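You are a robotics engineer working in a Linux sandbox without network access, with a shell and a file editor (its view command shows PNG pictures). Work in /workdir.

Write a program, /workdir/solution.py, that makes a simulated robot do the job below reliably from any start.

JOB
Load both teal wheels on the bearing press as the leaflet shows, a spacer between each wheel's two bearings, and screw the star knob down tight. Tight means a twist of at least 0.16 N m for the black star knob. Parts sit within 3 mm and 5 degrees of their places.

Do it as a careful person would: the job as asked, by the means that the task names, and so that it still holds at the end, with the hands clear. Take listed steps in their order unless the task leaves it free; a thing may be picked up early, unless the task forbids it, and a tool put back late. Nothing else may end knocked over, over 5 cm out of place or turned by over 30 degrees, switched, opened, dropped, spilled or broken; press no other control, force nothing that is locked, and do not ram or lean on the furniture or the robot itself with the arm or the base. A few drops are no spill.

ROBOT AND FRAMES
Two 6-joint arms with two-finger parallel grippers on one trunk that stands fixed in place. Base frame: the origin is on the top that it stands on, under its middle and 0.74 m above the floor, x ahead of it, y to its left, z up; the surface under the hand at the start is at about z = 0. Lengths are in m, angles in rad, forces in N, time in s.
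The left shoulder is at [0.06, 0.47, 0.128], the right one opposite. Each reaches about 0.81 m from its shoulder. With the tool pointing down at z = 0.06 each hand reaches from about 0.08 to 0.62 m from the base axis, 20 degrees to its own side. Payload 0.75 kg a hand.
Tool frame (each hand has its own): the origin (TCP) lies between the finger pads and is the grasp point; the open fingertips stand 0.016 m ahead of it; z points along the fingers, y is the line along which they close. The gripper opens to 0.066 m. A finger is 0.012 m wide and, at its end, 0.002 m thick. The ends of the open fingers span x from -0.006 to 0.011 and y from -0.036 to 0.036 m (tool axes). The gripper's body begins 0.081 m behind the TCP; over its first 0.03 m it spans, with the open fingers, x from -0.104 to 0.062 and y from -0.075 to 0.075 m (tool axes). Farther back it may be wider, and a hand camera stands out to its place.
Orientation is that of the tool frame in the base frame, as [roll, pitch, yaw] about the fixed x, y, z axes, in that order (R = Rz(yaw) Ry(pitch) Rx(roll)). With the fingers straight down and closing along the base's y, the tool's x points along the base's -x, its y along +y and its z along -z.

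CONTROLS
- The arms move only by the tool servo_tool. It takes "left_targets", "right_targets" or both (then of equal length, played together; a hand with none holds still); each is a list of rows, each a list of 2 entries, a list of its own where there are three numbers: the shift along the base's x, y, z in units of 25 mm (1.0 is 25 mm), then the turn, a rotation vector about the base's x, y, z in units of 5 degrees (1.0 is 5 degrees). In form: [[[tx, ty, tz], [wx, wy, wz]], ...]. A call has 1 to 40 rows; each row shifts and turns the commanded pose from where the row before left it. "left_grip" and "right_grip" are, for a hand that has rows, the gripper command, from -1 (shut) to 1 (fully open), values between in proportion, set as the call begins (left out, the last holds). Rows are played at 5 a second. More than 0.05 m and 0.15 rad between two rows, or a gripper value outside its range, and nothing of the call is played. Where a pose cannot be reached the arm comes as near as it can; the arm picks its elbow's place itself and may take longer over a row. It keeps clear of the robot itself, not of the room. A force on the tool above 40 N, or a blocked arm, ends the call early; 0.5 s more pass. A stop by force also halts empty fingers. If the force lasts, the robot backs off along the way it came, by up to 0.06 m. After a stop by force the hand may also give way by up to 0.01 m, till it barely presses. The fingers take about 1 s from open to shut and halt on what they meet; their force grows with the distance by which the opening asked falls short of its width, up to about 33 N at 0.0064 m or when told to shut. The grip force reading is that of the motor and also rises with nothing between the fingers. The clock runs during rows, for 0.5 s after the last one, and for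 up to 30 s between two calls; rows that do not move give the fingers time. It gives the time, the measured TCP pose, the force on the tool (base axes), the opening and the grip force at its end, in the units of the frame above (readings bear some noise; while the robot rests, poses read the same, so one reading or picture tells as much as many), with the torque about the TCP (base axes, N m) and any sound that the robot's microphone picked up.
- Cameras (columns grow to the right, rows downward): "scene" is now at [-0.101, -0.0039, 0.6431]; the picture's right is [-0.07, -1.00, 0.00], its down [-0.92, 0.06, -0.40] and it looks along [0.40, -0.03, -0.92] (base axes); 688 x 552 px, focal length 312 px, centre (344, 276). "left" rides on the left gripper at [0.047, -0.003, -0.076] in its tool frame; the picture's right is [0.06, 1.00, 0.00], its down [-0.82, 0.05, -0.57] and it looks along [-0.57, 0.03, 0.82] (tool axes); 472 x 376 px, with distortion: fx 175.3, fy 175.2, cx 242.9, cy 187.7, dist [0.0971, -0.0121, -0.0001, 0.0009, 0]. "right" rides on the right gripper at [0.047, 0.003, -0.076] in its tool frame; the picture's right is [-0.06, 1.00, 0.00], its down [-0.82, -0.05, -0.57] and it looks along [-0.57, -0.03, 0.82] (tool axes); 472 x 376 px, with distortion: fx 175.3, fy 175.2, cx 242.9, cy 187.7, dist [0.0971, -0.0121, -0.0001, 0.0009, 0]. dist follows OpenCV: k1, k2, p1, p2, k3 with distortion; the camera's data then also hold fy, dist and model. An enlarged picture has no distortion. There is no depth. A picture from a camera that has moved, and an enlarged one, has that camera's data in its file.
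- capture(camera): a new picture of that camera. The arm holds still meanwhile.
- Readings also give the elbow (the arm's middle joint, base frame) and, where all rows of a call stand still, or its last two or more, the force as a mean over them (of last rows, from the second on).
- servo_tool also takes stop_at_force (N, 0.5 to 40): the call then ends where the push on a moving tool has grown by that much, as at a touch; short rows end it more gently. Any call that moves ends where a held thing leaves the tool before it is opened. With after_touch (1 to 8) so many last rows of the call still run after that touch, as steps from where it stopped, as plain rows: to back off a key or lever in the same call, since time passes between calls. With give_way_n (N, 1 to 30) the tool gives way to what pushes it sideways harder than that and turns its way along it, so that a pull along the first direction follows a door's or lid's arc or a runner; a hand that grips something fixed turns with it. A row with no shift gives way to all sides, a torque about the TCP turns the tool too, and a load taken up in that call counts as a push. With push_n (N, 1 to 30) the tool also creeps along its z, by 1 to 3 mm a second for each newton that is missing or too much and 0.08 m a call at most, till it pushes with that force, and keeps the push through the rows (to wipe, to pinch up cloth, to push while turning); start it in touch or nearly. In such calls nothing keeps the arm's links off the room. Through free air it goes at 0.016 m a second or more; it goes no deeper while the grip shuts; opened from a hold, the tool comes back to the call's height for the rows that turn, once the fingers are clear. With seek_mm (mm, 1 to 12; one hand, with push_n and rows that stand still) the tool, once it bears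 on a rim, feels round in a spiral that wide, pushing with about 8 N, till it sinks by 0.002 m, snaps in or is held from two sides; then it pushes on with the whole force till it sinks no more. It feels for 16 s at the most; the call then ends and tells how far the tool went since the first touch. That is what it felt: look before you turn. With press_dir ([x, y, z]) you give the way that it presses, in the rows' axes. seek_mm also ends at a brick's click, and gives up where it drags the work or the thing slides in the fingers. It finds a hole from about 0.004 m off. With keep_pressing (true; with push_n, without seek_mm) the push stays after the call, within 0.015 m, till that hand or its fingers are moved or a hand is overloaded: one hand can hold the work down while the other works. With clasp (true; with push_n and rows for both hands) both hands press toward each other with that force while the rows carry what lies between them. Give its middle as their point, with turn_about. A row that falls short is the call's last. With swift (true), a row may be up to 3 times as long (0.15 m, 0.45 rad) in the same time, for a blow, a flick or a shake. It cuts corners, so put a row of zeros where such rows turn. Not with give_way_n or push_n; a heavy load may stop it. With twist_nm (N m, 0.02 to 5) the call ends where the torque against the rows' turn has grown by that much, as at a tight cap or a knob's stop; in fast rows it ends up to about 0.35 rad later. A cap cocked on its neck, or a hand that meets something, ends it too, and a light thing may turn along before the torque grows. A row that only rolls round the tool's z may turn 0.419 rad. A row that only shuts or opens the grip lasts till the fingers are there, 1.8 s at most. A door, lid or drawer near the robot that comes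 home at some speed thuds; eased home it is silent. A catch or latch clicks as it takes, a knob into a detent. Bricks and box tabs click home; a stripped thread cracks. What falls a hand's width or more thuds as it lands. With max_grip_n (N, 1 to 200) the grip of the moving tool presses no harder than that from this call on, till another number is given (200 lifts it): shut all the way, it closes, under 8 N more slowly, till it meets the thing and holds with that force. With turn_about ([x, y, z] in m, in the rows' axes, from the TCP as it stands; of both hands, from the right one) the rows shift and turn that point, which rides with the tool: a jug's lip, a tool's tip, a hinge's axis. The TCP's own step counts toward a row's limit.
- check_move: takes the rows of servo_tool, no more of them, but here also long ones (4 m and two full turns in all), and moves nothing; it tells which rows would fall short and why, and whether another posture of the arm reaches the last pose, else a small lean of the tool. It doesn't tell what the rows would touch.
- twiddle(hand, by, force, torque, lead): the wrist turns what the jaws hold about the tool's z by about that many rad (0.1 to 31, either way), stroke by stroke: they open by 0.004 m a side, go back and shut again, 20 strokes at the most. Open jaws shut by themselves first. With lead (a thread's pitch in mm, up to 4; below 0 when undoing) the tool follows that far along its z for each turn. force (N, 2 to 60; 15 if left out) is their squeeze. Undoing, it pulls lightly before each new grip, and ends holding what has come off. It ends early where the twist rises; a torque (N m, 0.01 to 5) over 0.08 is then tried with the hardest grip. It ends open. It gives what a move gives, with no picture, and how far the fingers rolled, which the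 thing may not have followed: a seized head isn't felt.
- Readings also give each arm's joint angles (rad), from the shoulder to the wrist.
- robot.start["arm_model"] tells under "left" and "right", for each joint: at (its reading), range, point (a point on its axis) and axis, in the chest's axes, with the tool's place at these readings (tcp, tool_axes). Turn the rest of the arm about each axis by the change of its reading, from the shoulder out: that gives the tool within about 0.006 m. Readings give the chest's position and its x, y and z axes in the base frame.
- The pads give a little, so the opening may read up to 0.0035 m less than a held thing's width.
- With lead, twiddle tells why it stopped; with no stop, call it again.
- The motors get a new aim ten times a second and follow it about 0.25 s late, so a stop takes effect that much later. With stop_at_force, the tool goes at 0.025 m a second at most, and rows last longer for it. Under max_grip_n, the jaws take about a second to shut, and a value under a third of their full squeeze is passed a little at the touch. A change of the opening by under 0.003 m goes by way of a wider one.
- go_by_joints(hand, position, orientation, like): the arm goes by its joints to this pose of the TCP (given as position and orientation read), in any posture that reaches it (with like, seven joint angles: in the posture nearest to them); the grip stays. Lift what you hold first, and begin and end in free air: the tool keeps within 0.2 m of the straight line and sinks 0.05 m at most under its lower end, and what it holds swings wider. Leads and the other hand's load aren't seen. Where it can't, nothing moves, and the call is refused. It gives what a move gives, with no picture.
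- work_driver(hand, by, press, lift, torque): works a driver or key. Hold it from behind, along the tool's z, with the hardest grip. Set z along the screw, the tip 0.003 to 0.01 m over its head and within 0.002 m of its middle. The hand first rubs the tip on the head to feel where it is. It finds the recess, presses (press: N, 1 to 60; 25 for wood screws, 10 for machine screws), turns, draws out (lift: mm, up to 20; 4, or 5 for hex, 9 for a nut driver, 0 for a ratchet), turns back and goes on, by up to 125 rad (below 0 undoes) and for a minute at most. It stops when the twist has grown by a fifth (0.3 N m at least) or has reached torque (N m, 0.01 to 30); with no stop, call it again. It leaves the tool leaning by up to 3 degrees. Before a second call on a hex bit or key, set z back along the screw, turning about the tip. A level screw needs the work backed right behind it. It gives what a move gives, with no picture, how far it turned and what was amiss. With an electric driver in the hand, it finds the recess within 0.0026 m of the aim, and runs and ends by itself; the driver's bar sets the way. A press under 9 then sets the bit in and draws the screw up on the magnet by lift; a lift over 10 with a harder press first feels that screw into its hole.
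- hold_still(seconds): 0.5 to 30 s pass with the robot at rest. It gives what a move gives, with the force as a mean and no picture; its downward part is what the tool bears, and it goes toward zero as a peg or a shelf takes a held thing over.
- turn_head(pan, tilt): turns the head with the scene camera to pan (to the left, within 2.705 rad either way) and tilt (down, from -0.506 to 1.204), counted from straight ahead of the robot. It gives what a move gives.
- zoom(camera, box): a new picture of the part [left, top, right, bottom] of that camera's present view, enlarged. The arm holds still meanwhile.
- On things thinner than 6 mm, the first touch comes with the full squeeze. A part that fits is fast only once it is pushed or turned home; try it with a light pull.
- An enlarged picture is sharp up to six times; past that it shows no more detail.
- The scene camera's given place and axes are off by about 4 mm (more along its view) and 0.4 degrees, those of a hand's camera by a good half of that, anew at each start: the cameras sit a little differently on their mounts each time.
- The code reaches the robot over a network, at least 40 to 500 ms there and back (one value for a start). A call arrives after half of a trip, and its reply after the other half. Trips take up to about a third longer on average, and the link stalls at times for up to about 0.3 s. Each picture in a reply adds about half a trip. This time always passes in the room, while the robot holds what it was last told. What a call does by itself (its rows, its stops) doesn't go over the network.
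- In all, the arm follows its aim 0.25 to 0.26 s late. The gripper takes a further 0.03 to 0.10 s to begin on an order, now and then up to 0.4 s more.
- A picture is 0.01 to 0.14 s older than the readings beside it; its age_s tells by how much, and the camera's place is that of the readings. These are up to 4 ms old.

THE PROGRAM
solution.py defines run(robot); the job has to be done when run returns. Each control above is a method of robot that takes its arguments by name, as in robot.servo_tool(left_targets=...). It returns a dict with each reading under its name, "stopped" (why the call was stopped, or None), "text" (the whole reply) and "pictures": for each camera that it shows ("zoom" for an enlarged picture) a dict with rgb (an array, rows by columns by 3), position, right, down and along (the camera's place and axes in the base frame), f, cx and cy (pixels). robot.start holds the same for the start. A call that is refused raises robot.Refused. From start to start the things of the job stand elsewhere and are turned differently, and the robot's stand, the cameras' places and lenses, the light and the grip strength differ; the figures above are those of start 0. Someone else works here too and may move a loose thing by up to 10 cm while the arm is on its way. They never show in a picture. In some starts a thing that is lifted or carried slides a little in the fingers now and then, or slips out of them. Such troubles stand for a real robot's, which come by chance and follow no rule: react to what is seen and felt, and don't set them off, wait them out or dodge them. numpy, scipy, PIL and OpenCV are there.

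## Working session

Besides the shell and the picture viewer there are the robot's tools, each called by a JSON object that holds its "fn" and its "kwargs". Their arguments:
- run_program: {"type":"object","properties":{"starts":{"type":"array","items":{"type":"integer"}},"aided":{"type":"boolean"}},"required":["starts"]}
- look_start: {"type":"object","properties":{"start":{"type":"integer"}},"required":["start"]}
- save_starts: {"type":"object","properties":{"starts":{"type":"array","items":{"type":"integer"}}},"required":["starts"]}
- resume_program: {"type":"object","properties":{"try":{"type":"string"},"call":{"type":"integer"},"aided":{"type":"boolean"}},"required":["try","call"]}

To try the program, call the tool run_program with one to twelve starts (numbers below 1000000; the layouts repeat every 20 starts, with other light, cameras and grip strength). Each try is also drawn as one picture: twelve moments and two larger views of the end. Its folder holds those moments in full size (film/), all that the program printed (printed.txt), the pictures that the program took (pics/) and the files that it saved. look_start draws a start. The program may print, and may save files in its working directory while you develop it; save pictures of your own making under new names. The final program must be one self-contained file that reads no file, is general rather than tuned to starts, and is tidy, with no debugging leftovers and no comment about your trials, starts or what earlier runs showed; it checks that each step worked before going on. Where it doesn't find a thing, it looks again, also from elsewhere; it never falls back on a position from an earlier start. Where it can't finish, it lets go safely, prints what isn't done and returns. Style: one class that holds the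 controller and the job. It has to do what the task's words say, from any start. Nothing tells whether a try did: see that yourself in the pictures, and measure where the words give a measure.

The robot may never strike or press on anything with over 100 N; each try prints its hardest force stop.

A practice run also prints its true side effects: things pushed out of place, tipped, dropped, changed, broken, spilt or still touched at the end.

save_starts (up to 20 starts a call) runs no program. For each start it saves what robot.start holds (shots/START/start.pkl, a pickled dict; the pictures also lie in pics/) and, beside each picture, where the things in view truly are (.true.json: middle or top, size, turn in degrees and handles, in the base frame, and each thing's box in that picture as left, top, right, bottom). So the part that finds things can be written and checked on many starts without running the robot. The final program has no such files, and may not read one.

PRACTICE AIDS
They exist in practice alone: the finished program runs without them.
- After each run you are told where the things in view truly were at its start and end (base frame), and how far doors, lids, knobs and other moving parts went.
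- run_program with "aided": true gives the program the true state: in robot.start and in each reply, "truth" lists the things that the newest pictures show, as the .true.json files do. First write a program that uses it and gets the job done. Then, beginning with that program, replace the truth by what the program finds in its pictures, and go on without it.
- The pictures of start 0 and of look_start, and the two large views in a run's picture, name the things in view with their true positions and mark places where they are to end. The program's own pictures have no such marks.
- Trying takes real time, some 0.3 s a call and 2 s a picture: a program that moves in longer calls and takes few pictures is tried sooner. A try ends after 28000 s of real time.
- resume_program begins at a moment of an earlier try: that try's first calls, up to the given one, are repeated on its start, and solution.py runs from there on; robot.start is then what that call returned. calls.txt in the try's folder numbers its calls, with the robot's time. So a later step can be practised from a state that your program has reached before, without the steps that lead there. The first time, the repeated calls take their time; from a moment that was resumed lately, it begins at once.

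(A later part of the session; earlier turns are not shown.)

```bash
cd /workdir && wc -l src/*.py && cat build.sh && cat src/a_head.py src/b_motion.py
```

```text
  189 src/a_head.py
  227 src/b_motion.py
  237 src/c_vision.py
  175 src/d_survey.py
  428 src/e_job.py
  166 src/f_work.py
    4 src/z_run.py
 1426 total
#!/bin/bash
cd /workdir
if [ -n "$1" ]; then cat src/[a-y]_*.py dev/devtail.py dev/$1.py > solution.py
else cat src/*.py | grep -v -E '^\s*self\.say\(|# say$' > solution.py; fi
python3 -m py_compile solution.py
"""Loads two wheels, with their bearings, spacers and drifts, on the bearing press and tightens the knob.

The hands lean so that their cameras look straight down through the hole of the part they hold.
Each part is centred on the rod's tip by sight, led down the rod and checked where it comes to lie.
"""
import cv2
import numpy as np
from scipy import ndimage
from scipy.spatial.transform import Rotation

MM = 1e-3
DEG = np.pi / 180
UP = np.array([0.0, 0.0, 1.0])
HANDS = ("left", "right")
JOINTS = [0, 1, 3, 4, 5, 6]  # the arm's joints that move

# Colour weights: an edge is where the weighted colour drops on the way out of a shape.
LIGHT = np.array([0.5, 0.5, 0.5])
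BLUE = np.array([-1.0, 0.0, 1.0])
RED = np.array([1.0, -1.0, 0.0])
ANY = np.zeros(3)  # a change of colour either way

# The leaflet's order, and how high each part's top lies over the press's collar when it is home.
ORDER = ("bearing", "spacer", "wheel", "bearing", "drift") * 2 + ("knob",)
HOME = np.array([7, 17, 24, 24, 38, 45, 55, 62, 62, 76, 92]) * MM
ROLLERS = ("bearing", "spacer", "drift")  # these may come to lie on their side
ROD = 86.5 * MM  # from the collar to the rod's tip
PITCH = 1.25 * MM
LOBE = 60 * DEG  # from one of the knob's lobes to the next
TIGHT = 0.16  # N m
BOARD = np.array([320, 880, 12]) * MM
COLLAR = BOARD[2] + 30.5 * MM
FOOT = BOARD[2] + 16 * MM  # the top of the press's foot
PEG = BOARD[2] + 10 * MM  # the shoulder of a peg


def sizes(**millimetres):
    return {kind: size * MM for kind, size in millimetres.items()}


RADIUS = sizes(wheel=54, drift=14.7, bearing=11, spacer=6.25, knob=20, peg=11)
HEIGHT = sizes(wheel=24, drift=14, bearing=7, spacer=10, knob=16)
BORE = sizes(wheel=8, drift=4.4, bearing=4.05, spacer=4.1)
LYING = sizes(wheel=52, drift=22, bearing=29, spacer=32, knob=32, peg=24)  # about how high the tops lie in the kit
WIDTH = sizes(wheel=32, drift=29.4, bearing=22, spacer=12.5, knob=35)  # between the fingers
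DEPTH = sizes(wheel=9, drift=9, bearing=6, spacer=8.5, knob=10)  # of the fingertips under the top
GIRTH = 3 * MM  # of the fingertips under the axis of a part on its side

# How a thing's top looks from above: its tone, a radius that has it, radii that lack it and the grain (mm),
# and the least contrast that counts.
PATTERN = {
    "bearing": (lambda rgb: tint(rgb, BLUE), 7.5, (10.2, 4.8), 0.6, 0.35),
    "spacer": (lambda rgb: np.log(rgb.mean(-1) + 0.08), 5.1, (7.6, 2.8), 0.5, 0.2),
    "wheel": (lambda rgb: tint(rgb, -RED), 47, (37, 64), 2.0, 0.3),
    "drift": (lambda rgb: tint(rgb, RED), 9, (24,), 1.5, 0.6),
    "knob": (lambda rgb: -np.log(np.minimum(rgb.max(-1) + np.ptp(rgb, axis=-1), 0.4) + 0.08), 11, (27,), 1.5, 0.2),
    "steel": (lambda rgb: np.log(rgb.min(-1) + 0.08), 3, (10,), 0.6, 0.15),
    "seal": (lambda rgb: tint(rgb, BLUE), 6.8, (14,), 0.8, 0.2),
    "tyre": (lambda rgb: -np.maximum(tint(rgb, -RED), 0), 12, (44,), 2.0, 0.1),
    "hole": (lambda rgb: -np.log(rgb.mean(-1) + 0.03), 2.5, (7.5,), 0.7, 0.15),
    "collar": (lambda rgb: -np.maximum(tint(rgb, BLUE), -0.1), 8, (13.5, 20), 1.0, 0.06),
    "peg": (lambda rgb: tint(rgb, -BLUE), 7, (14, 20), 1.0, 0.25),
}
CLUES = {"bearing": ("seal", "steel"), "spacer": ("steel",), "wheel": ("tyre",)}  # for a part that leans or lies
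SURE = {"bearing": 0.66, "spacer": 0.5, "wheel": 0.55, "drift": 0.55, "knob": 0.5}  # share of its edges that tells a part

FINGERTIP = np.array([2.7, 0.0, 15.3]) * MM  # middle between the fingers' ends, tool axes
LEAN = 27 * DEG  # at this lean the hand's camera stands straight above the fingertips
TRAVEL = 0.19  # with the TCP this high, the hand and what it holds pass over everything
TAKE_UP = np.array([6.5, 32, 15, 5, 5, 5]) * 1e-3  # a little more than each joint's play by friction, rad


def unit(v):
    return v / np.linalg.norm(v, axis=-1, keepdims=True)


def flat(v):
    return v * [1, 1, 0]


def apart(a, b):
    """The level distance between two places."""
    return np.linalg.norm(flat(a - b))


def turn(vector):
    return cv2.Rodrigues(np.asarray(vector, float))[0]


def turn_of(rot):
    return Rotation.from_matrix(rot).as_rotvec()


def turn_onto(a, b):
    """The least rotation that takes the unit vector a to b."""
    axis = np.cross(a, b)
    return turn(axis * np.arctan2(np.linalg.norm(axis), a @ b) / max(np.linalg.norm(axis), 1e-12))


def angle(a, b):
    return np.arccos(np.clip(a @ b, -1, 1))


def heading(azimuth):
    return np.array([np.cos(azimuth), np.sin(azimuth), 0.0])


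def tool_axes(azimuth, lean):
    """Fingers down, the camera's side towards the azimuth, the wrist leaning away from it."""
    x = np.cos(lean) * heading(azimuth) + np.sin(lean) * UP
    z = np.sin(lean) * heading(azimuth) - np.cos(lean) * UP
    return np.stack([x, np.cross(z, x), z], axis=1)


def on_side(axes):
    return abs(axes[2, 2]) < 0.5


def stood_up(axes):
    return turn_onto(axes[:, 2], UP) @ axes


def covers(thing, place, margin):
    return apart(place, thing["place"]) < RADIUS[thing["kind"]] + margin


def tint(rgb, colour):
    return rgb @ colour / (rgb.mean(-1) + 0.15)


def crossing(rays):
    """The point nearest to all the rays, each given as (eye, a point on it)."""
    across = [np.eye(3) - np.outer(unit(point - eye), unit(point - eye)) for eye, point in rays]
    return np.linalg.solve(sum(across), sum(m @ eye for m, (eye, _) in zip(across, rays)))


def at_height(eye, point, z):
    return eye + (point - eye) * (z - eye[2]) / (point[2] - eye[2])


def plane(around, ticks_x, ticks_y):
    return around + np.stack(np.meshgrid(ticks_x, ticks_y, [0.0], indexing="ij"), axis=-1)[:, :, 0]


def project(view, points):
    seen = (points - view["eye"]) @ view["axes"]
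    xy = seen[..., :2] / np.maximum(seen[..., 2:], 1e-3)
    r2 = np.minimum((xy ** 2).sum(-1, keepdims=True), 4)
    return view["centre"] + view["f"] * xy * (1 + r2 * (view["dist"][0] + r2 * view["dist"][1]))


def sample(image, pixels):
    u, v = np.moveaxis(pixels.astype(np.float32), -1, 0)
    return cv2.remap(image, u, v, cv2.INTER_LINEAR, borderMode=cv2.BORDER_REPLICATE)


def in_picture(view, pixels):
    return ((pixels > 2) & (pixels < np.array(view["image"].shape[1::-1]) - 3)).all(-1)


def arc(radius, z, colour, count=48, start=0.0, sweep=2 * np.pi):
    """Edge points (place, direction, colour) round a part's axis; lengths in mm."""
    a = start + (np.arange(count) + 0.5) * sweep / count
    out = np.stack([np.cos(a), np.sin(a), 0 * a], axis=1)
    return np.hstack([(radius * out + z * UP) * MM, np.cross(UP, out), np.tile(colour, (count, 1))])


def line(a, b, colour, count):
    """Edge points from a to b (mm), the shape lying to the left."""
    a, b = np.asarray(a, float), np.asarray(b, float)
    places = a + np.linspace(0.12, 0.88, count)[:, None] * (b - a)
    return np.hstack([places * MM, np.tile(unit(b - a), (count, 1)), np.tile(colour, (count, 1))])


def prism(place, top, radius=0.0, half=(0, 0), yaw=0.0):
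    """An upright obstacle: a box with these half sides, widened by a radius."""
    return [place[0], place[1], top, radius, half[0], half[1], yaw]


def gripper_points(gap):
    """Points on the gripper in its own axes, each with the room it should be given."""
    points = [[2.7 + side * (6 + 0.33 * s), sign * (gap / 2 / MM + 2 + 0.42 * s), 16 - s, 3]
              for s in (0, 4, 8, 14, 22, 32, 44) for side in (-1, 0, 1) for sign in (-1, 1)]
    points += [[x, y, -70, 14] for x in np.linspace(-45, 62, 5) for y in np.linspace(-82, 82, 8)]
    points += [[x, y, z, 14] for x in np.linspace(-135, -60, 4) for y in (-25, 0, 25) for z in (-95, -130, -165)]
    points += [[0, 0, z, 55] for z in (-140, -180, -220)]
    return np.array(points) * MM


class WheelPress:
    """Controller and job. A pose is (position, axes); a part's pose is that of the middle of its top."""

    def __init__(self, robot):
        self.robot = robot
        self.state = robot.start
        self.scene = robot.start["pictures"]["scene"]
        self.gain = {camera: np.ones(3, np.float32) for camera in ("scene", *HANDS)}  # makes the board a middling grey
        self.level = {hand: np.eye(3) for hand in HANDS}  # turns the tool's axes as read into the true ones
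        self.kit_level = dict(self.level)  # the level that holds over the kit
        self.rod = {}  # for each hand: the rod's tip as it sees it, the level there, and how far off to aim
        self.things = []  # what lies about: kind, place and axes
        self.phantoms = []  # places where the scene camera showed a part, but a closer look didn't
        self.press, self.board = None, None
        self.loaded = 0  # how many parts are on the rod
        self.hand, self.hold = None, None  # the hand that took the next part, and that part's pose in its axes
        self.left_at = None  # where that part was dropped or set down
        self.tried = []  # hand, place and azimuth of the grasps tried for it
        self.troubles = 0  # how often this step has failed
        self.aim = {}  # the joint angles at which the present command lets each arm come to rest
        self.arm, self.mount = {}, {}
        for hand in HANDS:
            model = robot.start["arm_model"][hand]
            chest = np.array(robot.start["chest position"])
            self.arm[hand] = {
                "at": np.array(model["at"])[JOINTS],
                "range": np.array(model["range"])[JOINTS],
                "point": np.array(model["point"])[JOINTS] + chest,
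                "axis": unit(np.array(model["axis"])[JOINTS]),
                "tcp": np.array(model["tcp"]) + chest,
                "axes": turn(turn_of(np.array(model["tool_axes"]).T)),
            }
            place, axes = self.reading(hand)
            eye, eye_axes = self.camera_pose(robot.start["pictures"][hand])
            self.mount[hand] = {"told": axes.T @ (eye - place), "eye": axes.T @ (eye - place), "axes": axes.T @ eye_axes}
            self.aim[hand] = self.joints(hand)

    # ---------------------------------------------------------------- kinematics

    def call(self, name, **arguments):
        reply = getattr(self.robot, name)(**arguments)
        if "left_position" in reply:
            self.state = reply
        return reply

    def reading(self, hand):
        return (np.array(self.state[hand + "_position"]),
                Rotation.from_euler("xyz", self.state[hand + "_orientation"]).as_matrix())

    def pose(self, hand):
        place, axes = self.reading(hand)
        return place, self.level[hand] @ axes

    def gap(self, hand):
        return self.state[hand + "_finger_gap"]

    def shoulder(self, hand):
        return self.arm[hand]["point"][1]

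    def sense(self, hand):
        """The arms are mirror images: 1 if the last joint rolls a hanging tool clockwise, else -1."""
        return np.sign(self.arm[hand]["axis"][0, 2])

    def forward(self, hand, joints):
        """The tool's pose as it would be read at these joint angles, and the arm's Jacobian."""
        arm = self.arm[hand]
        rot, move, axes, points = np.eye(3), np.zeros(3), [], []
        for axis, point, change in zip(arm["axis"], arm["point"], joints - arm["at"]):
            axes.append(rot @ axis)
            points.append(rot @ point + move)
            step = turn(axis * change)
            move, rot = move + rot @ (point - step @ point), rot @ step
        place = rot @ arm["tcp"] + move
        return place, rot @ arm["axes"], np.hstack([np.cross(axes, place - np.array(points)), axes]).T

    def inverse(self, hand, place, axes, joints):
        """Joint angles near the given ones for a pose as read, and how far they miss it."""
        joints = np.array(joints, float)
        for _ in range(30):
            here, here_axes, jacobian = self.forward(hand, joints)
            miss = np.r_[place - here, turn_of(axes @ here_axes.T)]
            if np.abs(miss).max() < 1e-6:
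                break
            step = np.linalg.solve(jacobian.T @ jacobian + 1e-6 * np.eye(6), jacobian.T @ miss)
            joints += step * min(1, 0.5 / np.abs(step).max())
        return joints, np.abs(miss).max()

    def joints(self, hand):
        return self.inverse(hand, *self.reading(hand), np.array(self.state[hand + "_joint angles"])[JOINTS])[0]

    def posture(self, hand, place, axes, near=None):
        """Joint angles for a true pose, with the wrist unflipped; None where the arm can't take it."""
        axes = self.level[hand].T @ axes
        arm = self.arm[hand]
        if near is None:
            out = flat(place - 0.2 * axes[:, 2] - self.shoulder(hand))
            swing = np.arctan2(out[1], out[0])
            roll = np.angle(np.exp(1j * (np.arctan2(-axes[1, 0], -axes[0, 0]) - swing)))
            near = np.array([swing, 0.3, 1.2, 0, 1.6, -roll])
            near[[0, 5]] *= self.sense(hand)
        joints, miss = self.inverse(hand, place, axes, near)
        inside = (joints > arm["range"][:, 0] + 0.06) & (joints < arm["range"][:, 1] - 0.06)
        return joints if miss < 1e-4 and inside.all() else None

    # ---------------------------------------------------------------- motion

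    def aimed_pose(self, hand):
        place, axes, _ = self.forward(hand, self.aim[hand])
        return place, self.level[hand] @ axes

    def rows(self, hand, path, heights=()):
        """The rows for a list of joint angles; heights replace those of the path's first poses."""
        place, axes, _ = self.forward(hand, self.aim[hand])
        rows = []
        for index, joints in enumerate(path):
            new_place, new_axes, _ = self.forward(hand, joints)
            if index < len(heights):
                new_place[2] = heights[index]
            rows.append([((new_place - place) / 0.025).tolist(), (turn_of(new_axes @ axes.T) / (5 * DEG)).tolist()])
            place, axes = new_place, new_axes
        return rows

    def play(self, hand, path, heights=(), gap=None, **options):
        """Leads the arm along a path; returns whether it ran to the end."""
        rows = self.rows(hand, path, heights)
        if gap is not None:
            options[hand + "_grip"] = float(np.clip(gap / 0.033 - 1, -1, 1))
        for first in range(0, len(rows), 40):
            reply = self.call("servo_tool", **{hand + "_targets": rows[first:first + 40]}, **options)
            if reply["stopped"] or "out of reach" in reply["text"]:
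                self.aim[hand] = self.joints(hand)
                return not reply["stopped"]
        self.aim[hand] = path[-1]
        return True

    def sweep(self, hand, start, end):
        """An eased path between two postures, and heights that change evenly along it."""
        poses = [self.forward(hand, joints) for joints in np.linspace(start, end, 9)]
        rows = 8 * max(max(np.linalg.norm(b[0] - a[0]) / 0.035, np.linalg.norm(turn_of(b[1] @ a[1].T)) / 0.12)
                       for a, b in zip(poses, poses[1:]))
        pace = np.r_[0.5, np.ones(int(rows + 0.5)), 0.5]
        share = np.cumsum(pace) / pace.sum()
        return [start + s * (end - start) for s in share], poses[0][0][2] + share * (poses[-1][0][2] - poses[0][0][2])

    def reach_for(self, hand, place, axes):
        here, here_axes = self.aimed_pose(hand)
        nearby = np.linalg.norm(place - here) < 0.12 and np.linalg.norm(turn_of(axes @ here_axes.T)) < 0.3
        joints = self.posture(hand, place, axes, self.aim[hand] if nearby else None)
        if joints is None:
            raise RuntimeError("a pose is out of the arm's reach")
        return joints

    def move(self, hand, place, axes=None, within=None, gap=None):
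        """Goes to a pose through free air, and again till the TCP reads within a distance of it sideways.
        Every joint ends the move turning as in a descent, so that friction always acts alike."""
        axes = self.aimed_pose(hand)[1] if axes is None else axes
        joints = self.reach_for(hand, place, axes)
        descent = np.linalg.solve(self.forward(hand, joints)[2], [0, 0, -1, 0, 0, 0])
        back = TAKE_UP * np.where(descent > -0.2, 1, -1)
        for _ in range(4):
            far = np.abs(joints - self.aim[hand]).max() > 0.15
            path, heights = self.sweep(hand, self.aim[hand], joints - back)
            if within:
                path += [joints - share * back for share in (1, 0.5, 0.15, 0, 0)]
            if not self.play(hand, path, heights, gap):
                raise RuntimeError("the arm was stopped on its way")
            if not within:
                return
            miss = self.pose(hand)[0] - place
            self.aim[hand] = joints + (self.joints(hand) - joints) * (1 if far or np.linalg.norm(miss) > 3 * MM else 0.6)
            if np.linalg.norm(flat(miss)) < within and abs(miss[2]) < within + 1.5 * MM:
                return

    def follow(self, hand, places, axes, **options):
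        """Leads the TCP through places, one a row. Returns whether it ran through."""
        path = [self.aim[hand]]
        for place in places:
            path.append(self.posture(hand, place, axes, path[-1]))
            if path[-1] is None:
                raise RuntimeError("a pose is out of the arm's reach")
        return self.play(hand, path[1:] + path[-1:], **options)

    def glide(self, hand, way, speed, touch=None):
        """A straight move; with touch, it ends where the force grows by that much. Returns whether it ran through."""
        place, axes = self.aimed_pose(hand)
        places = np.linspace(place, place + way, int(np.linalg.norm(way) / (0.2 * speed)) + 2)[1:]
        return self.follow(hand, places, axes, **({"stop_at_force": touch} if touch else {}))

    def grip(self, hand, gap):
        self.play(hand, [self.aim[hand]] * 5, gap=gap)

    def rise(self, hand):
        climb = TRAVEL - self.pose(hand)[0][2]
        if climb > 0.03 and not self.glide(hand, UP * (climb + 0.01), 0.1):
            raise RuntimeError("the hand was stopped as it rose")

    def detour(self, hand, joints):
        """The postures to pass on the way to another, so that wide turns are made clear of pole and leaflet."""
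        rolls = self.aim[hand][5], joints[5]
        if np.ptp(rolls) < 1.2:
            return []
        middle = np.array([0.25, 0.5 * self.shoulder(hand)[1], TRAVEL + 0.04])
        return [np.r_[self.reach_for(hand, middle, tool_axes(np.pi, 0))[:5], roll] for roll in rolls]

    def travel(self, hand, place, axes, within=None, gap=None):
        """Goes to a pose by way of the free air over the bench."""
        self.rise(hand)
        above = np.r_[place[:2], max(place[2], TRAVEL)]
        for joints in self.detour(hand, self.reach_for(hand, above, axes)):
            if not self.play(hand, *self.sweep(hand, self.aim[hand], joints)):
                raise RuntimeError("the arm was stopped on its way")
        self.move(hand, above, axes, gap=gap)
        if within:
            self.move(hand, place, axes, within)

    def allowed(self, hand, postures):
        """Whether the arm keeps clear of the robot itself as it travels to the first posture and on to the others."""
        stops = [self.aim[hand], *self.detour(hand, postures[0]), *postures]
        path = [joints for a, b in zip(stops, stops[1:]) for joints in np.linspace(a, b, 7)[1:]]
        return "every row is in reach" in self.call("check_move", **{hand + "_targets": self.rows(hand, path)})["text"]

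    def park(self, hand):
        side = np.sign(self.shoulder(hand)[1])
        place = np.array([0.33, 0.44 * side, 0.24])
        if np.linalg.norm(self.pose(hand)[0] - place) > 0.04:
            self.travel(hand, place, tool_axes(0.6 * side, LEAN))
```

```bash
cd /workdir && cat src/c_vision.py
```

```text
    # ---------------------------------------------------------------- seeing

    @staticmethod
    def camera_pose(picture):
        axes = np.stack([picture["right"], picture["down"], picture["along"]], axis=1)
        return np.array(picture["position"], float), turn(turn_of(axes))

    def view_of(self, camera, picture, tool=None):
        """A picture with its camera's true pose; that of a hand also tells the tool's pose."""
        eye, axes = self.camera_pose(picture)
        if camera in HANDS:
            mount = self.mount[camera]
            if tool is None:
                read = axes @ mount["axes"].T
                tool = eye - read @ mount["told"], self.level[camera] @ read
            eye, axes = tool[0] + tool[1] @ mount["eye"], tool[1] @ mount["axes"]
        return {"picture": picture, "image": picture["rgb"] * (self.gain[camera] / 255), "eye": eye, "axes": axes,
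                "tool": tool, "f": picture["f"], "centre": np.array([picture["cx"], picture["cy"]]) - 0.5,
                "dist": picture.get("dist", (0, 0))}

    def look(self, camera, point, radius):
        """An enlarged picture of all within a radius of a point."""
        if camera in HANDS:
            whole = self.view_of(camera, self.robot.start["pictures"][camera], self.pose(camera))
        else:
            whole = self.view_of(camera, self.scene)
        size = np.array(whole["image"].shape[1::-1])
        across = whole["axes"].T[:2] * radius
        corners = project(whole, point + np.vstack([across, -across]))
        half = size / 2 * np.clip((np.ptp(corners, axis=0) / size).max(), 1 / 6, 0.9)
        middle = np.clip(corners.mean(0), half, size - half)
        reply = self.call("zoom", camera=camera, box=np.r_[middle - half, middle + half].tolist())
        return self.view_of(camera, reply["pictures"]["zoom"])

    @staticmethod
    def outline(kind, eye):
        """The edges that a thing shows to an eye at this place in its own frame."""
        if kind == "collar":
            return arc(10.5, -0.2, -BLUE)
        if kind in ROLLERS and abs(eye[2] + HEIGHT[kind] / 2) < 0.55 * np.linalg.norm(eye[:2]):
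            radius, height = RADIUS[kind] / MM, HEIGHT[kind] / MM
            half = np.arccos(RADIUS[kind] / np.linalg.norm(eye[:2]))
            first = np.arctan2(eye[1], eye[0]) - half
            flanks = [radius * heading(a) for a in (first, first + 2 * half)]
            return np.vstack([line(flank, flank - height * UP, ANY, 12) for flank in flanks]
                             + [arc(radius, z, ANY, 18, first, 2 * half) for z in (0, -height)])
        if kind == "bearing":
            return np.vstack([arc(9.0, 0, BLUE), arc(6.0, 0, -BLUE, 36)])
        if kind == "spacer":
            return np.vstack([arc(6.25, -0.15, LIGHT), arc(4.45, -0.25, -LIGHT, 32)])
        if kind == "wheel":
            return np.vstack([arc(40.0, -0.4, RED, 64), arc(16.0, 0, LIGHT, 32)])
        if kind == "drift":
            top, hole, depth, colour = arc(14.7, -0.2, RED, 60), arc(5.1, 0, ANY, 24), 13.6 * MM, RED
        else:
            star = [radius * heading((60 * lobe + a) * DEG)
                    for lobe in range(6) for radius, a in ((19.2, 0), (18.1, 9), (14.7, 30), (18.1, 51))]
            top = np.vstack([line(p, q, ANY, round(np.linalg.norm(q - p) / 1.6)) for p, q in zip(star, star[1:] + star[:1])])
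            hole, depth, colour = arc(4.6, 0, -LIGHT, 24), 10.7 * MM, -LIGHT
        # Where a side shows, the outline runs along its foot, and its top edge lies within the shape.
        side = ((eye - top[:, :3]) * np.cross(top[:, 3:6], UP)).sum(1) > 0
        foot, brow = top[side], top[side]
        foot[:, 2] -= depth
        foot[:, 6:], brow[:, 6:] = colour, ANY
        seen = foot[:, :3] + (eye - foot[:, :3]) * depth / (eye[2] + depth)
        rim = top[:, :2].astype(np.float32) * 1000
        clear = np.array([cv2.pointPolygonTest(rim, tuple(p[:2] * 1000), True) for p in seen])
        return np.vstack([top[~side], foot[clear < 0], brow[clear < -1], hole])

    @staticmethod
    def find_edges(view, points, tangents, colours, reach):
        """For each model point: pixels to the best edge across it, its strength, and pixels per metre."""
        pixels = project(view, points)
        slopes = np.stack([(project(view, points + 1e-5 * e) - pixels) / 1e-5 for e in np.eye(3)], axis=-1)
        along = unit(np.einsum("nij,nj->ni", slopes, tangents))
        out = along[:, ::-1] * [-1, 1]
        steps = np.arange(-reach - 1, reach + 1.01, 0.5)
        track = pixels[:, None] + steps[None, :, None] * out[:, None]
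        profile = sum(sample(view["image"], track + side * along[:, None]) for side in (-1.5, 0, 1.5)) / 3
        change = -2 * ndimage.gaussian_filter1d(profile, 1.6, axis=1, order=1, mode="nearest")
        drop = np.where(colours.any(1)[:, None], np.einsum("nsc,nc->ns", change, colours), np.linalg.norm(change, axis=2))
        peaks = (drop[:, 2:-2] >= drop[:, 1:-3]) & (drop[:, 2:-2] > drop[:, 3:-1])
        merit = peaks * drop[:, 2:-2] * (1 - 0.3 * (steps[2:-2] / reach) ** 2)
        best, row = merit.argmax(1) + 2, np.arange(len(points))
        a, b, c = drop[row, best - 1], drop[row, best], drop[row, best + 1]
        offset = steps[best] + np.clip(0.25 * (a - c) / np.minimum(a - 2 * b + c, -1e-9), -0.25, 0.25)
        return offset, b * (merit.max(1) > 0) * in_picture(view, pixels), np.einsum("ni,nij->nj", out, slopes)

    def fit(self, view, shape, place, axes, reach=12, loose=(5, 5, 5), tilt=10, twist=0.1):
        """Draws a shape's edges onto those in a picture. Loose (mm), tilt and twist (degrees) say how
        far it may be from the given pose. Returns the pose and the share of its edges that were found."""
        spread = np.r_[np.array(loose) * MM, tilt * DEG, tilt * DEG, twist * DEG]
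        moved, start = np.zeros(6), axes
        faint = 0.03 if isinstance(shape, str) and shape != "knob" else 0.015  # dark things have weak edges
        for reach in [max(2, round(reach * share)) for share in (1, 0.7, 0.45, 0.3, 0.15, 0)]:
            edges = self.outline(shape, axes.T @ (view["eye"] - place)) if isinstance(shape, str) else shape
            levers = edges[:, :3] @ axes.T
            offset, strength, slope = self.find_edges(view, place + levers, edges[:, 3:6] @ axes.T, edges[:, 6:], reach)
            effect = np.hstack([slope, np.cross(levers, slope) @ start]) * spread
            step = np.zeros(6)
            for width in reach * np.array([1.6, 1.0, 0.7, 0.5]):
                agreement = np.clip(1 - ((offset - effect @ step) / width) ** 2, 0, 1)
                weight = (np.clip(strength / faint, 0, 1) * agreement) ** 2
                noise = reach / 2
                step = np.linalg.solve(effect.T @ (effect * weight[:, None]) + noise ** 2 * np.eye(6),
                                       effect.T @ (weight * offset) - noise ** 2 * moved)
            moved += step
            place = place + (step * spread)[:3]
            axes = turn(start @ (step * spread)[3:]) @ axes
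        return place, axes, np.mean((strength > 0.5 * faint) & (np.abs(offset - effect @ step) < 1))

    @staticmethod
    def search(view, kind, around, span):
        """Places at the height of a point, and within a span of it, that look like a thing's top; best first."""
        tone, on, off, grain, least = PATTERN[kind]
        cell = grain * MM
        pad = int(max(off) * MM / cell) + 2
        ticks = [np.arange(-int(s / cell) - pad, int(s / cell) + pad + 1) * cell for s in np.broadcast_to(span, 2)]
        grid = plane(around, *ticks)
        pixels = project(view, grid)
        scale = view["f"] * cell / np.linalg.norm(view["eye"] - around)
        top = tone(sample(cv2.GaussianBlur(view["image"], (0, 0), max(0.5 * scale, 0.3)), pixels)).astype(np.float32)
        top[~in_picture(view, pixels)] = np.nan

        def ring(radius, direction):
            i, j = pad + np.round(radius * MM / cell * heading(direction)[:2]).astype(int)
            return top[i:i + top.shape[0] - 2 * pad, j:j + top.shape[1] - 2 * pad]

        contrasts = [ring(on, a) - np.max([ring(radius, a) for radius in off], axis=0) for a in np.arange(16) * np.pi / 8]
        score = np.sort(np.nan_to_num(contrasts), axis=0)[3:10].mean(0)
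        peaks = np.argwhere((score == ndimage.maximum_filter(score, 2 * int(on * MM / cell) + 1)) & (score > least))
        peaks = sorted(peaks, key=lambda ij: -score[tuple(ij)])
        return [(grid[i + pad, j + pad], score[i, j]) for i, j in peaks]

    def clues(self, view, kind, around, span):
        """As search, but with the places too where such a thing may lean or lie on its side."""
        return sorted(((place, score * (1 if pattern == kind else 0.5)) for pattern in (kind, *CLUES.get(kind, ()))
                       for place, score in self.search(view, pattern, around, span)), key=lambda hit: -hit[1])

    def ways_to_lie(self, view, kind, place, axes):
        """Poses to start from for a thing that shows at a place, each with how far (degrees) it may tilt from there."""
        eye = view["eye"]
        poses = [(place, np.eye(3), 3), (place, axes, 3 if kind == "spacer" else 20)]
        for step in range(6):
            leaning, lying = turn(heading(step * 60 * DEG) * 32 * DEG), turn(heading(step * 30 * DEG) * 90 * DEG)
            if kind != "spacer":
                poses.append((place + (kind == "drift") * HEIGHT[kind] / 2 * flat(leaning[:, 2]), leaning, 20))
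            if kind in ROLLERS:
                middle = at_height(eye, place, place[2] - HEIGHT[kind] + RADIUS[kind])
                poses.append((middle + HEIGHT[kind] / 2 * lying[:, 2], lying, 15))
        if kind == "wheel":
            propped = at_height(eye, place, place[2] + 0.042)
            poses += [(propped, turn(heading(step * 30 * DEG) * 55 * DEG), 20) for step in range(12)]
        if kind == "knob":
            places = [place] + [hole for hole, _ in self.search(view, "hole", place, 0.016)[:1]]
            poses = [(place, axes @ turn(UP * twist * DEG), tilt)
                     for place in places for _, axes, tilt in poses for twist in (0, 20, 40)]
        return poses

    def examine(self, view, kind, place, axes=np.eye(3)):
        """The pose that best explains the thing at a place, be it upright, leaning or on its side,
        and the share of its edges that were found."""
        size = min(RADIUS[kind], 0.04 if kind == "wheel" else 0.02)
        reach = 0.25 * size * view["f"] / np.linalg.norm(view["eye"] - place) + 3
        options = {"loose": (10, 10, 15), "twist": 20 if kind == "knob" else 0.1}
        fits = [(self.fit(view, kind, place, axes, reach, tilt=tilt, **options), tilt)
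                for place, axes, tilt in self.ways_to_lie(view, kind, place, axes)]
        fits.sort(key=lambda fit: -fit[0][2])
        if kind == "wheel":  # a ring looks much the same whether it leans towards the eye or away
            place, axes, _ = fits[0][0]
            mirrored = turn(np.pi * unit(view["eye"] - place)) @ axes
            fits.insert(0, (self.fit(view, kind, place, mirrored, reach, tilt=20, **options), 20))
        fits = [self.fit(view, kind, *found[:2], reach / 2, tilt=tilt, **options)
                for found, tilt in fits[:4] + [fit for fit in fits if fit[1] == 3][:1]]
        return max(fits, key=lambda found: found[2] + 0.08 * (found[1][2, 2] > np.cos(6 * DEG)))

    @staticmethod
    def colour_at(view, place, radius):
        """The middling colour on a level circle round a place; the radius in mm."""
        return np.median(sample(view["image"], project(view, place + arc(radius, 0, ANY)[None, :, :3]))[0], axis=0)

    def calibrate_camera(self, hand):
        """Finds where the hand's camera truly sits, from the open fingertips in its picture."""
        place, axes = self.pose(hand)
        view = self.look(hand, place + axes @ FINGERTIP, 0.04)
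        y = self.gap(hand) / 2 / MM - 0.2
        corners = np.array([[11.1, y + 7.6, 0.3], [7.55, y + 2.2, 15.3], [7.55, y, 15.3],
                            [-2.15, y, 15.3], [-6.9, y + 1.3, 0.3]])
        pairs = [(0, 1), (2, 3), (3, 4)]
        edges = np.vstack([line(corners[a], corners[b], -LIGHT, 14) for a, b in pairs]
                          + [line(corners[b] * [1, -1, 1], corners[a] * [1, -1, 1], -LIGHT, 14) for a, b in pairs])
        place, axes = view["tool"]
        found, _, share = self.fit(view, edges, place, axes, reach=30, loose=(4, 4, 4), tilt=0.05)
        if share > 0.6:
            self.mount[hand]["eye"] = self.mount[hand]["eye"] - axes.T @ (found - place)
        return share > 0.6

    @staticmethod
    def find_tip(view, guess, span, hole=None):
        """The rod's tip within a span of a guess and at its height, and how clearly it shows.
        With hole (kind and place of a held part), only what shows through that part's bore counts."""
        cell, pad = 0.1 * MM, 50
        half = int(span / cell) + pad
        ticks = np.arange(-half, half + 1) * cell
        grid = plane(guess, ticks, ticks)
        top = np.log(sample(view["image"], project(view, grid)) + 0.15).transpose(2, 0, 1).copy()
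        clear = np.ones(grid.shape[:2], np.float32)
        sight = view["eye"] - guess
        if hole:
            kind, place = hole
            for middle in (place, place - HEIGHT[kind] * UP):
                passing = grid + (view["eye"] - grid) * (middle - guess)[2] / sight[2]
                clear *= np.linalg.norm(passing - middle, axis=-1) < BORE[kind] - 0.35 * MM
        gx, gy = (ndimage.gaussian_filter(top, (0, 1, 1), order=order) for order in ((0, 1, 0), (0, 0, 1)))
        score = 0
        for a in np.arange(40) * np.pi / 20:
            x, y = heading(a)[:2].astype(np.float32)
            across, along = x * gx + y * gy, x * gy - y * gx
            skew = 1.5 * np.abs(along).max(0)
            # The cone below the flat end is darker, in some colour, than both that end and what lies behind.
            for radius, depth, step in ((3.1 * MM, 0, -across), (3.9 * MM, 2 * MM, across)):
                edge = np.maximum(step.max(0), -0.5 * step.min(0))
                edge = np.tanh(np.maximum(edge - skew, 0) / 0.036) * clear
                spot = radius * heading(a) * (1 - depth / sight[2]) + sight * depth / sight[2]
                i, j = np.clip(pad + np.round(spot[:2] / cell).astype(int), 0, 2 * pad)
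                score = score + edge[i:i + len(ticks) - 2 * pad, j:j + len(ticks) - 2 * pad] / 80
        i, j = np.unravel_index(score.argmax(), score.shape)
        return grid[i + pad, j + pad], score[i, j]

    @staticmethod
    def along_spokes(view, place, axes):
        """A wheel's axes, turned so that x runs along a spoke."""
        a = np.arange(120) * np.pi / 60
        ring = np.stack([np.cos(a), np.sin(a), 0 * a], axis=1) * np.array([23, 26, 29])[:, None, None] - 5.5 * UP
        gold = (sample(view["image"], project(view, place + ring @ axes.T * MM)) @ [1, 0.5, -1]).mean(0)
        return axes @ turn(UP * np.angle(gold @ np.exp(4j * a)) / 4)
```

```bash
cd /workdir && cat src/d_survey.py
```

```text
    # ---------------------------------------------------------------- the bench

    def survey(self):
        """Parks the hands and maps board, press and loose things with the scene camera."""
        for hand in HANDS:
            self.park(hand)
        self.scene = self.call("capture", camera="scene")["pictures"]["scene"]
        self.map_board(self.view_of("scene", self.scene))
        self.balance_colours()
        self.map_press(self.view_of("scene", self.scene))
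        hits = []
        for x in (0.15, 0.38):
            for y in (-0.33, 0, 0.33):
                view = self.look("scene", np.array([x, y, 0.02]), 0.16)
                for rank, kind in enumerate(LYING):
                    hits += [(rank, -score, kind, place, view)
                             for place, score in self.search(view, kind, np.array([x, y, LYING[kind]]), (0.12, 0.17))]
        self.things = []
        for _, _, kind, place, view in sorted(hits, key=lambda hit: hit[:2]):
            if (self.hides(self.press["place"], 0.065 if self.loaded > 2 else 0.02, view["eye"], place)
                    or not self.on_bench(place) or any(covers(other, place, 0.008) for other in self.things)):
                continue
            axes = np.eye(3)
            if not self.missing(kind) or any(apart(place, other) < 0.015 for other in self.phantoms):
                kind = "peg"
            elif kind in ("drift", "knob"):
                found, seen, share = self.examine(view, kind, place)
                if share < 0.45:
                    continue
                if not on_side(seen):
                    place, axes = at_height(view["eye"], found, place[2]), seen
                    if kind == "drift" and angle(axes[:, 2], UP) < 16 * DEG:
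                        place = at_height(view["eye"], place, self.floor_at(place) + HEIGHT[kind])
            self.things.append({"kind": kind, "place": place, "axes": axes})

    def missing(self, kind):
        """Whether more parts of a kind are still to be loaded than are on the map."""
        return ORDER[self.loaded:].count(kind) > sum(thing["kind"] == kind for thing in self.things)

    def on_bench(self, place):
        return abs(place[1]) < 0.485 and place[0] < self.board[0] + BOARD[0] / 2 - 0.015

    @staticmethod
    def hides(collar, radius, eye, place):
        """Whether the line of sight to a place passes the rod within a radius."""
        return any(np.linalg.norm(at_height(eye, place, collar[2] + rise) - collar - rise * UP) < radius
                   for rise in np.linspace(0, ROD, 12))

    def map_board(self, view):
        """Finds the grey board on the wooden table."""
        xs, ys = np.arange(0.05, 0.5, 0.002), np.arange(-0.55, 0.55, 0.002)
        yellow = tint(sample(view["image"], project(view, plane(BOARD[2] * UP, xs, ys))), -BLUE)
        middle = yellow[:, abs(ys) < 0.3]
        grey = yellow < (np.median(middle[:15]) + np.median(middle[80:190])) / 2
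        near = np.argmax(grey[:, abs(ys) < 0.3].mean(1) > 0.5)
        across = ys[grey[near + 5:near + 120].mean(0) > 0.75]
        self.board = np.array([xs[near] + BOARD[0] / 2, np.median(across), BOARD[2]])

    def balance_colours(self):
        """Takes each camera's colour cast and brightness from how it showed the board at the start."""
        grid = plane(self.board, np.arange(-0.14, 0.14, 0.01), np.arange(-0.42, 0.42, 0.01))
        for camera in self.gain:
            view = self.view_of(camera, self.robot.start["pictures"][camera])
            pixels = project(view, grid)
            board = sample(view["image"], pixels)[in_picture(view, pixels)]
            if len(board) > 300:
                self.gain[camera] *= 0.33 / np.median(board, axis=0)

    def map_press(self, view):
        """Finds the press by its blue foot."""
        grid = plane(flat(self.board) + FOOT * UP, *(np.arange(-side / 2, side / 2, 0.002) for side in BOARD[:2]))
        top = sample(view["image"], project(view, grid))
        cold = tint(top, BLUE) > 0.25  # the foot, and the wheels on it
        blue = ndimage.binary_opening(cold & (tint(top, BLUE + RED) > 0.12), iterations=2)
        labels, _ = ndimage.label(ndimage.binary_dilation(ndimage.binary_opening(cold, iterations=2), iterations=5))
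        if not blue.any():
            raise RuntimeError("the press isn't to be seen")
        foot = blue & (labels == 1 + np.bincount(labels[blue])[1:].argmax())
        middle, sides, yaw = cv2.minAreaRect(grid[foot][:, :2].astype(np.float32))
        self.press = {"place": np.r_[middle, COLLAR], "half": np.array(sides) / 2, "yaw": yaw * DEG}

    def floors(self):
        """What a part may lie on besides the table: the board, the press's foot and the wheels on the rod."""
        press = self.press
        wheels = [prism(press["place"], COLLAR + top, RADIUS["wheel"])
                  for kind, top in zip(ORDER[:self.loaded], HOME) if kind == "wheel"]
        return [prism(self.board, BOARD[2], half=BOARD[:2] / 2),
                prism(press["place"], FOOT, half=press["half"], yaw=press["yaw"])] + wheels

    def floor_at(self, place):
        return max([0] + [floor[2] for floor in self.floors() if self.crowding(flat(place)[None], 0, np.array([floor]))])

    def obstacles(self, target=None, offset=np.zeros(3)):
        """All that stands on the bench but the target, moved by the offset of a hand's view from the map."""
        collar = self.press["place"]
        prisms = self.floors() + [prism(self.board + [BOARD[0] / 2 + 0.11, 0, 0], 0.27, half=(0.1, 0.22)),
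                                  prism(collar, COLLAR + ROD, 0.006),
                                  prism(collar, COLLAR + np.r_[0, HOME][self.loaded], RADIUS["drift"])]
        prisms += [prism(thing["place"], thing["place"][2] + 0.004, RADIUS[thing["kind"]])
                   for thing in self.things if thing is not target]
        prisms = np.array(prisms)
        prisms[:, :3] += np.r_[offset[:2], np.clip(offset[2], 0, 0.012)]
        fixed = [prism((0, 0), 0, 2.0), prism((-0.02, 0), 0.7, 0.05)]
        for side in (-1, 1):
            fixed += [prism((0.06, 0.47 * side), 0.03, 0.11), prism((0.06, 0.47 * side), 0.2, 0.07),
                      prism((0.4, 0.6 * side), 0.11, half=(0.25, 0.11))]
        return np.vstack([prisms, fixed])

    @staticmethod
    def crowding(points, room, prisms):
        """How far points, each with the room it should have, reach into the obstacles; summed over those."""
        x, y, top, radius, half_x, half_y, yaw = prisms.T[:, :, None]
        dx, dy = points[:, 0] - x, points[:, 1] - y
        u, v = abs(dx * np.cos(yaw) + dy * np.sin(yaw)) - half_x, abs(dy * np.cos(yaw) - dx * np.sin(yaw)) - half_y
        beside = np.hypot(np.maximum(u, 0), np.maximum(v, 0)) + np.minimum(np.maximum(u, v), 0) - radius
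        return np.maximum(room - np.maximum(beside, points[:, 2] - top), 0).max(1).sum()

    def outward(self, hand, place):
        """The azimuth for the camera that suits the wrist best at a place."""
        out = place - self.shoulder(hand)
        return np.arctan2(out[1], out[0]) + 0.5 * np.sign(self.shoulder(hand)[1])

    @staticmethod
    def grasp_point(kind, lean):
        """Where the middle of a part's top is to lie, in the tool's axes."""
        point = FINGERTIP + DEPTH[kind] * tool_axes(0, lean).T @ UP
        return point if lean else point * UP  # on the wrist's axis, to be turned

    @staticmethod
    def lookout(thing, tool):
        """Where the TCP stands to look at a thing from above and a little aside."""
        axis = thing["axes"][:, 2]
        forward = tool[:, 2] - (tool[:, 2] @ axis) * axis
        return thing["place"] - tool @ FINGERTIP + 0.06 * axis - 0.1 * forward

    def grasps(self, hand, thing, lean, prisms, near=None):
        """Yields (cost, azimuth, tool axes, postures on the way) for the grasps in the arm's reach;
        first those with the most room, the least turning and no failure behind them."""
        kind, place, axes = thing["kind"], thing["place"], thing["axes"]
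        tilt = turn_onto(UP, axes[:, 2])
        easy = self.outward(hand, place)
        near = easy if near is None else near
        own = tilt.T @ axes[:, 0]
        own = np.arctan2(own[1], own[0])
        round_part = (own, 2) if "lying" in thing else (near, 24)
        start, count = {"wheel": (own + np.pi / 4, 4), "knob": (own, 6)}.get(kind, round_part)
        closing, wide = gripper_points(WIDTH[kind] + 0.012), gripper_points(0.066)
        failed = [azimuth for who, where, azimuth in self.tried if who == hand and apart(where, place) < 0.025]
        choices = []
        for azimuth in start + np.arange(count) * 2 * np.pi / count:
            tool = tilt @ tool_axes(azimuth, lean)
            tcp = place - tool @ self.grasp_point(kind, lean)
            points = np.vstack([tcp + closing[:, :3] @ tool.T, self.lookout(thing, tool) + wide[:, :3] @ tool.T])
            cost = (self.crowding(points, np.tile(wide[:, 3], 2), prisms) / MM + 6 * abs(tool[2, 1])
                    + 0.7 * angle(heading(azimuth), heading(near)) + 0.3 * angle(heading(azimuth), heading(easy))
                    + 10 * max(angle(tool[:, 2], -UP) - LEAN, 0)
                    + sum(2 + 3 * (angle(heading(azimuth), heading(other)) < 0.6) for other in failed))
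            choices.append((cost + 10 * apart(place, self.shoulder(hand)), azimuth, tool, tcp))
        for cost, azimuth, tool, tcp in sorted(choices, key=lambda choice: choice[0]):
            lookout = self.lookout(thing, tool)
            spots = np.r_[lookout[:2], TRAVEL + 0.015], lookout, tcp - 0.008 * UP, np.r_[tcp[:2], TRAVEL + 0.015]
            postures = [self.posture(hand, spot, tool) for spot in spots]
            if all(joints is not None and abs(joints[5]) < 2.9 and joints[2] < 2.7 for joints in postures):
                yield cost, azimuth, tool, postures

    def grasp_cost(self, hand, thing, lean, prisms):
        return next(self.grasps(hand, thing, lean, prisms), [np.inf])[0]

    def plan_grasp(self, hand, thing, lean, prisms, near=None):
        """Azimuth and tool axes of the best grasp that the robot's own body allows."""
        for _, azimuth, tool, postures in self.grasps(hand, thing, lean, prisms, near):
            if self.allowed(hand, postures):
                return azimuth, tool
        raise RuntimeError(f"the {hand} hand has no way to take the {thing['kind']}")
```

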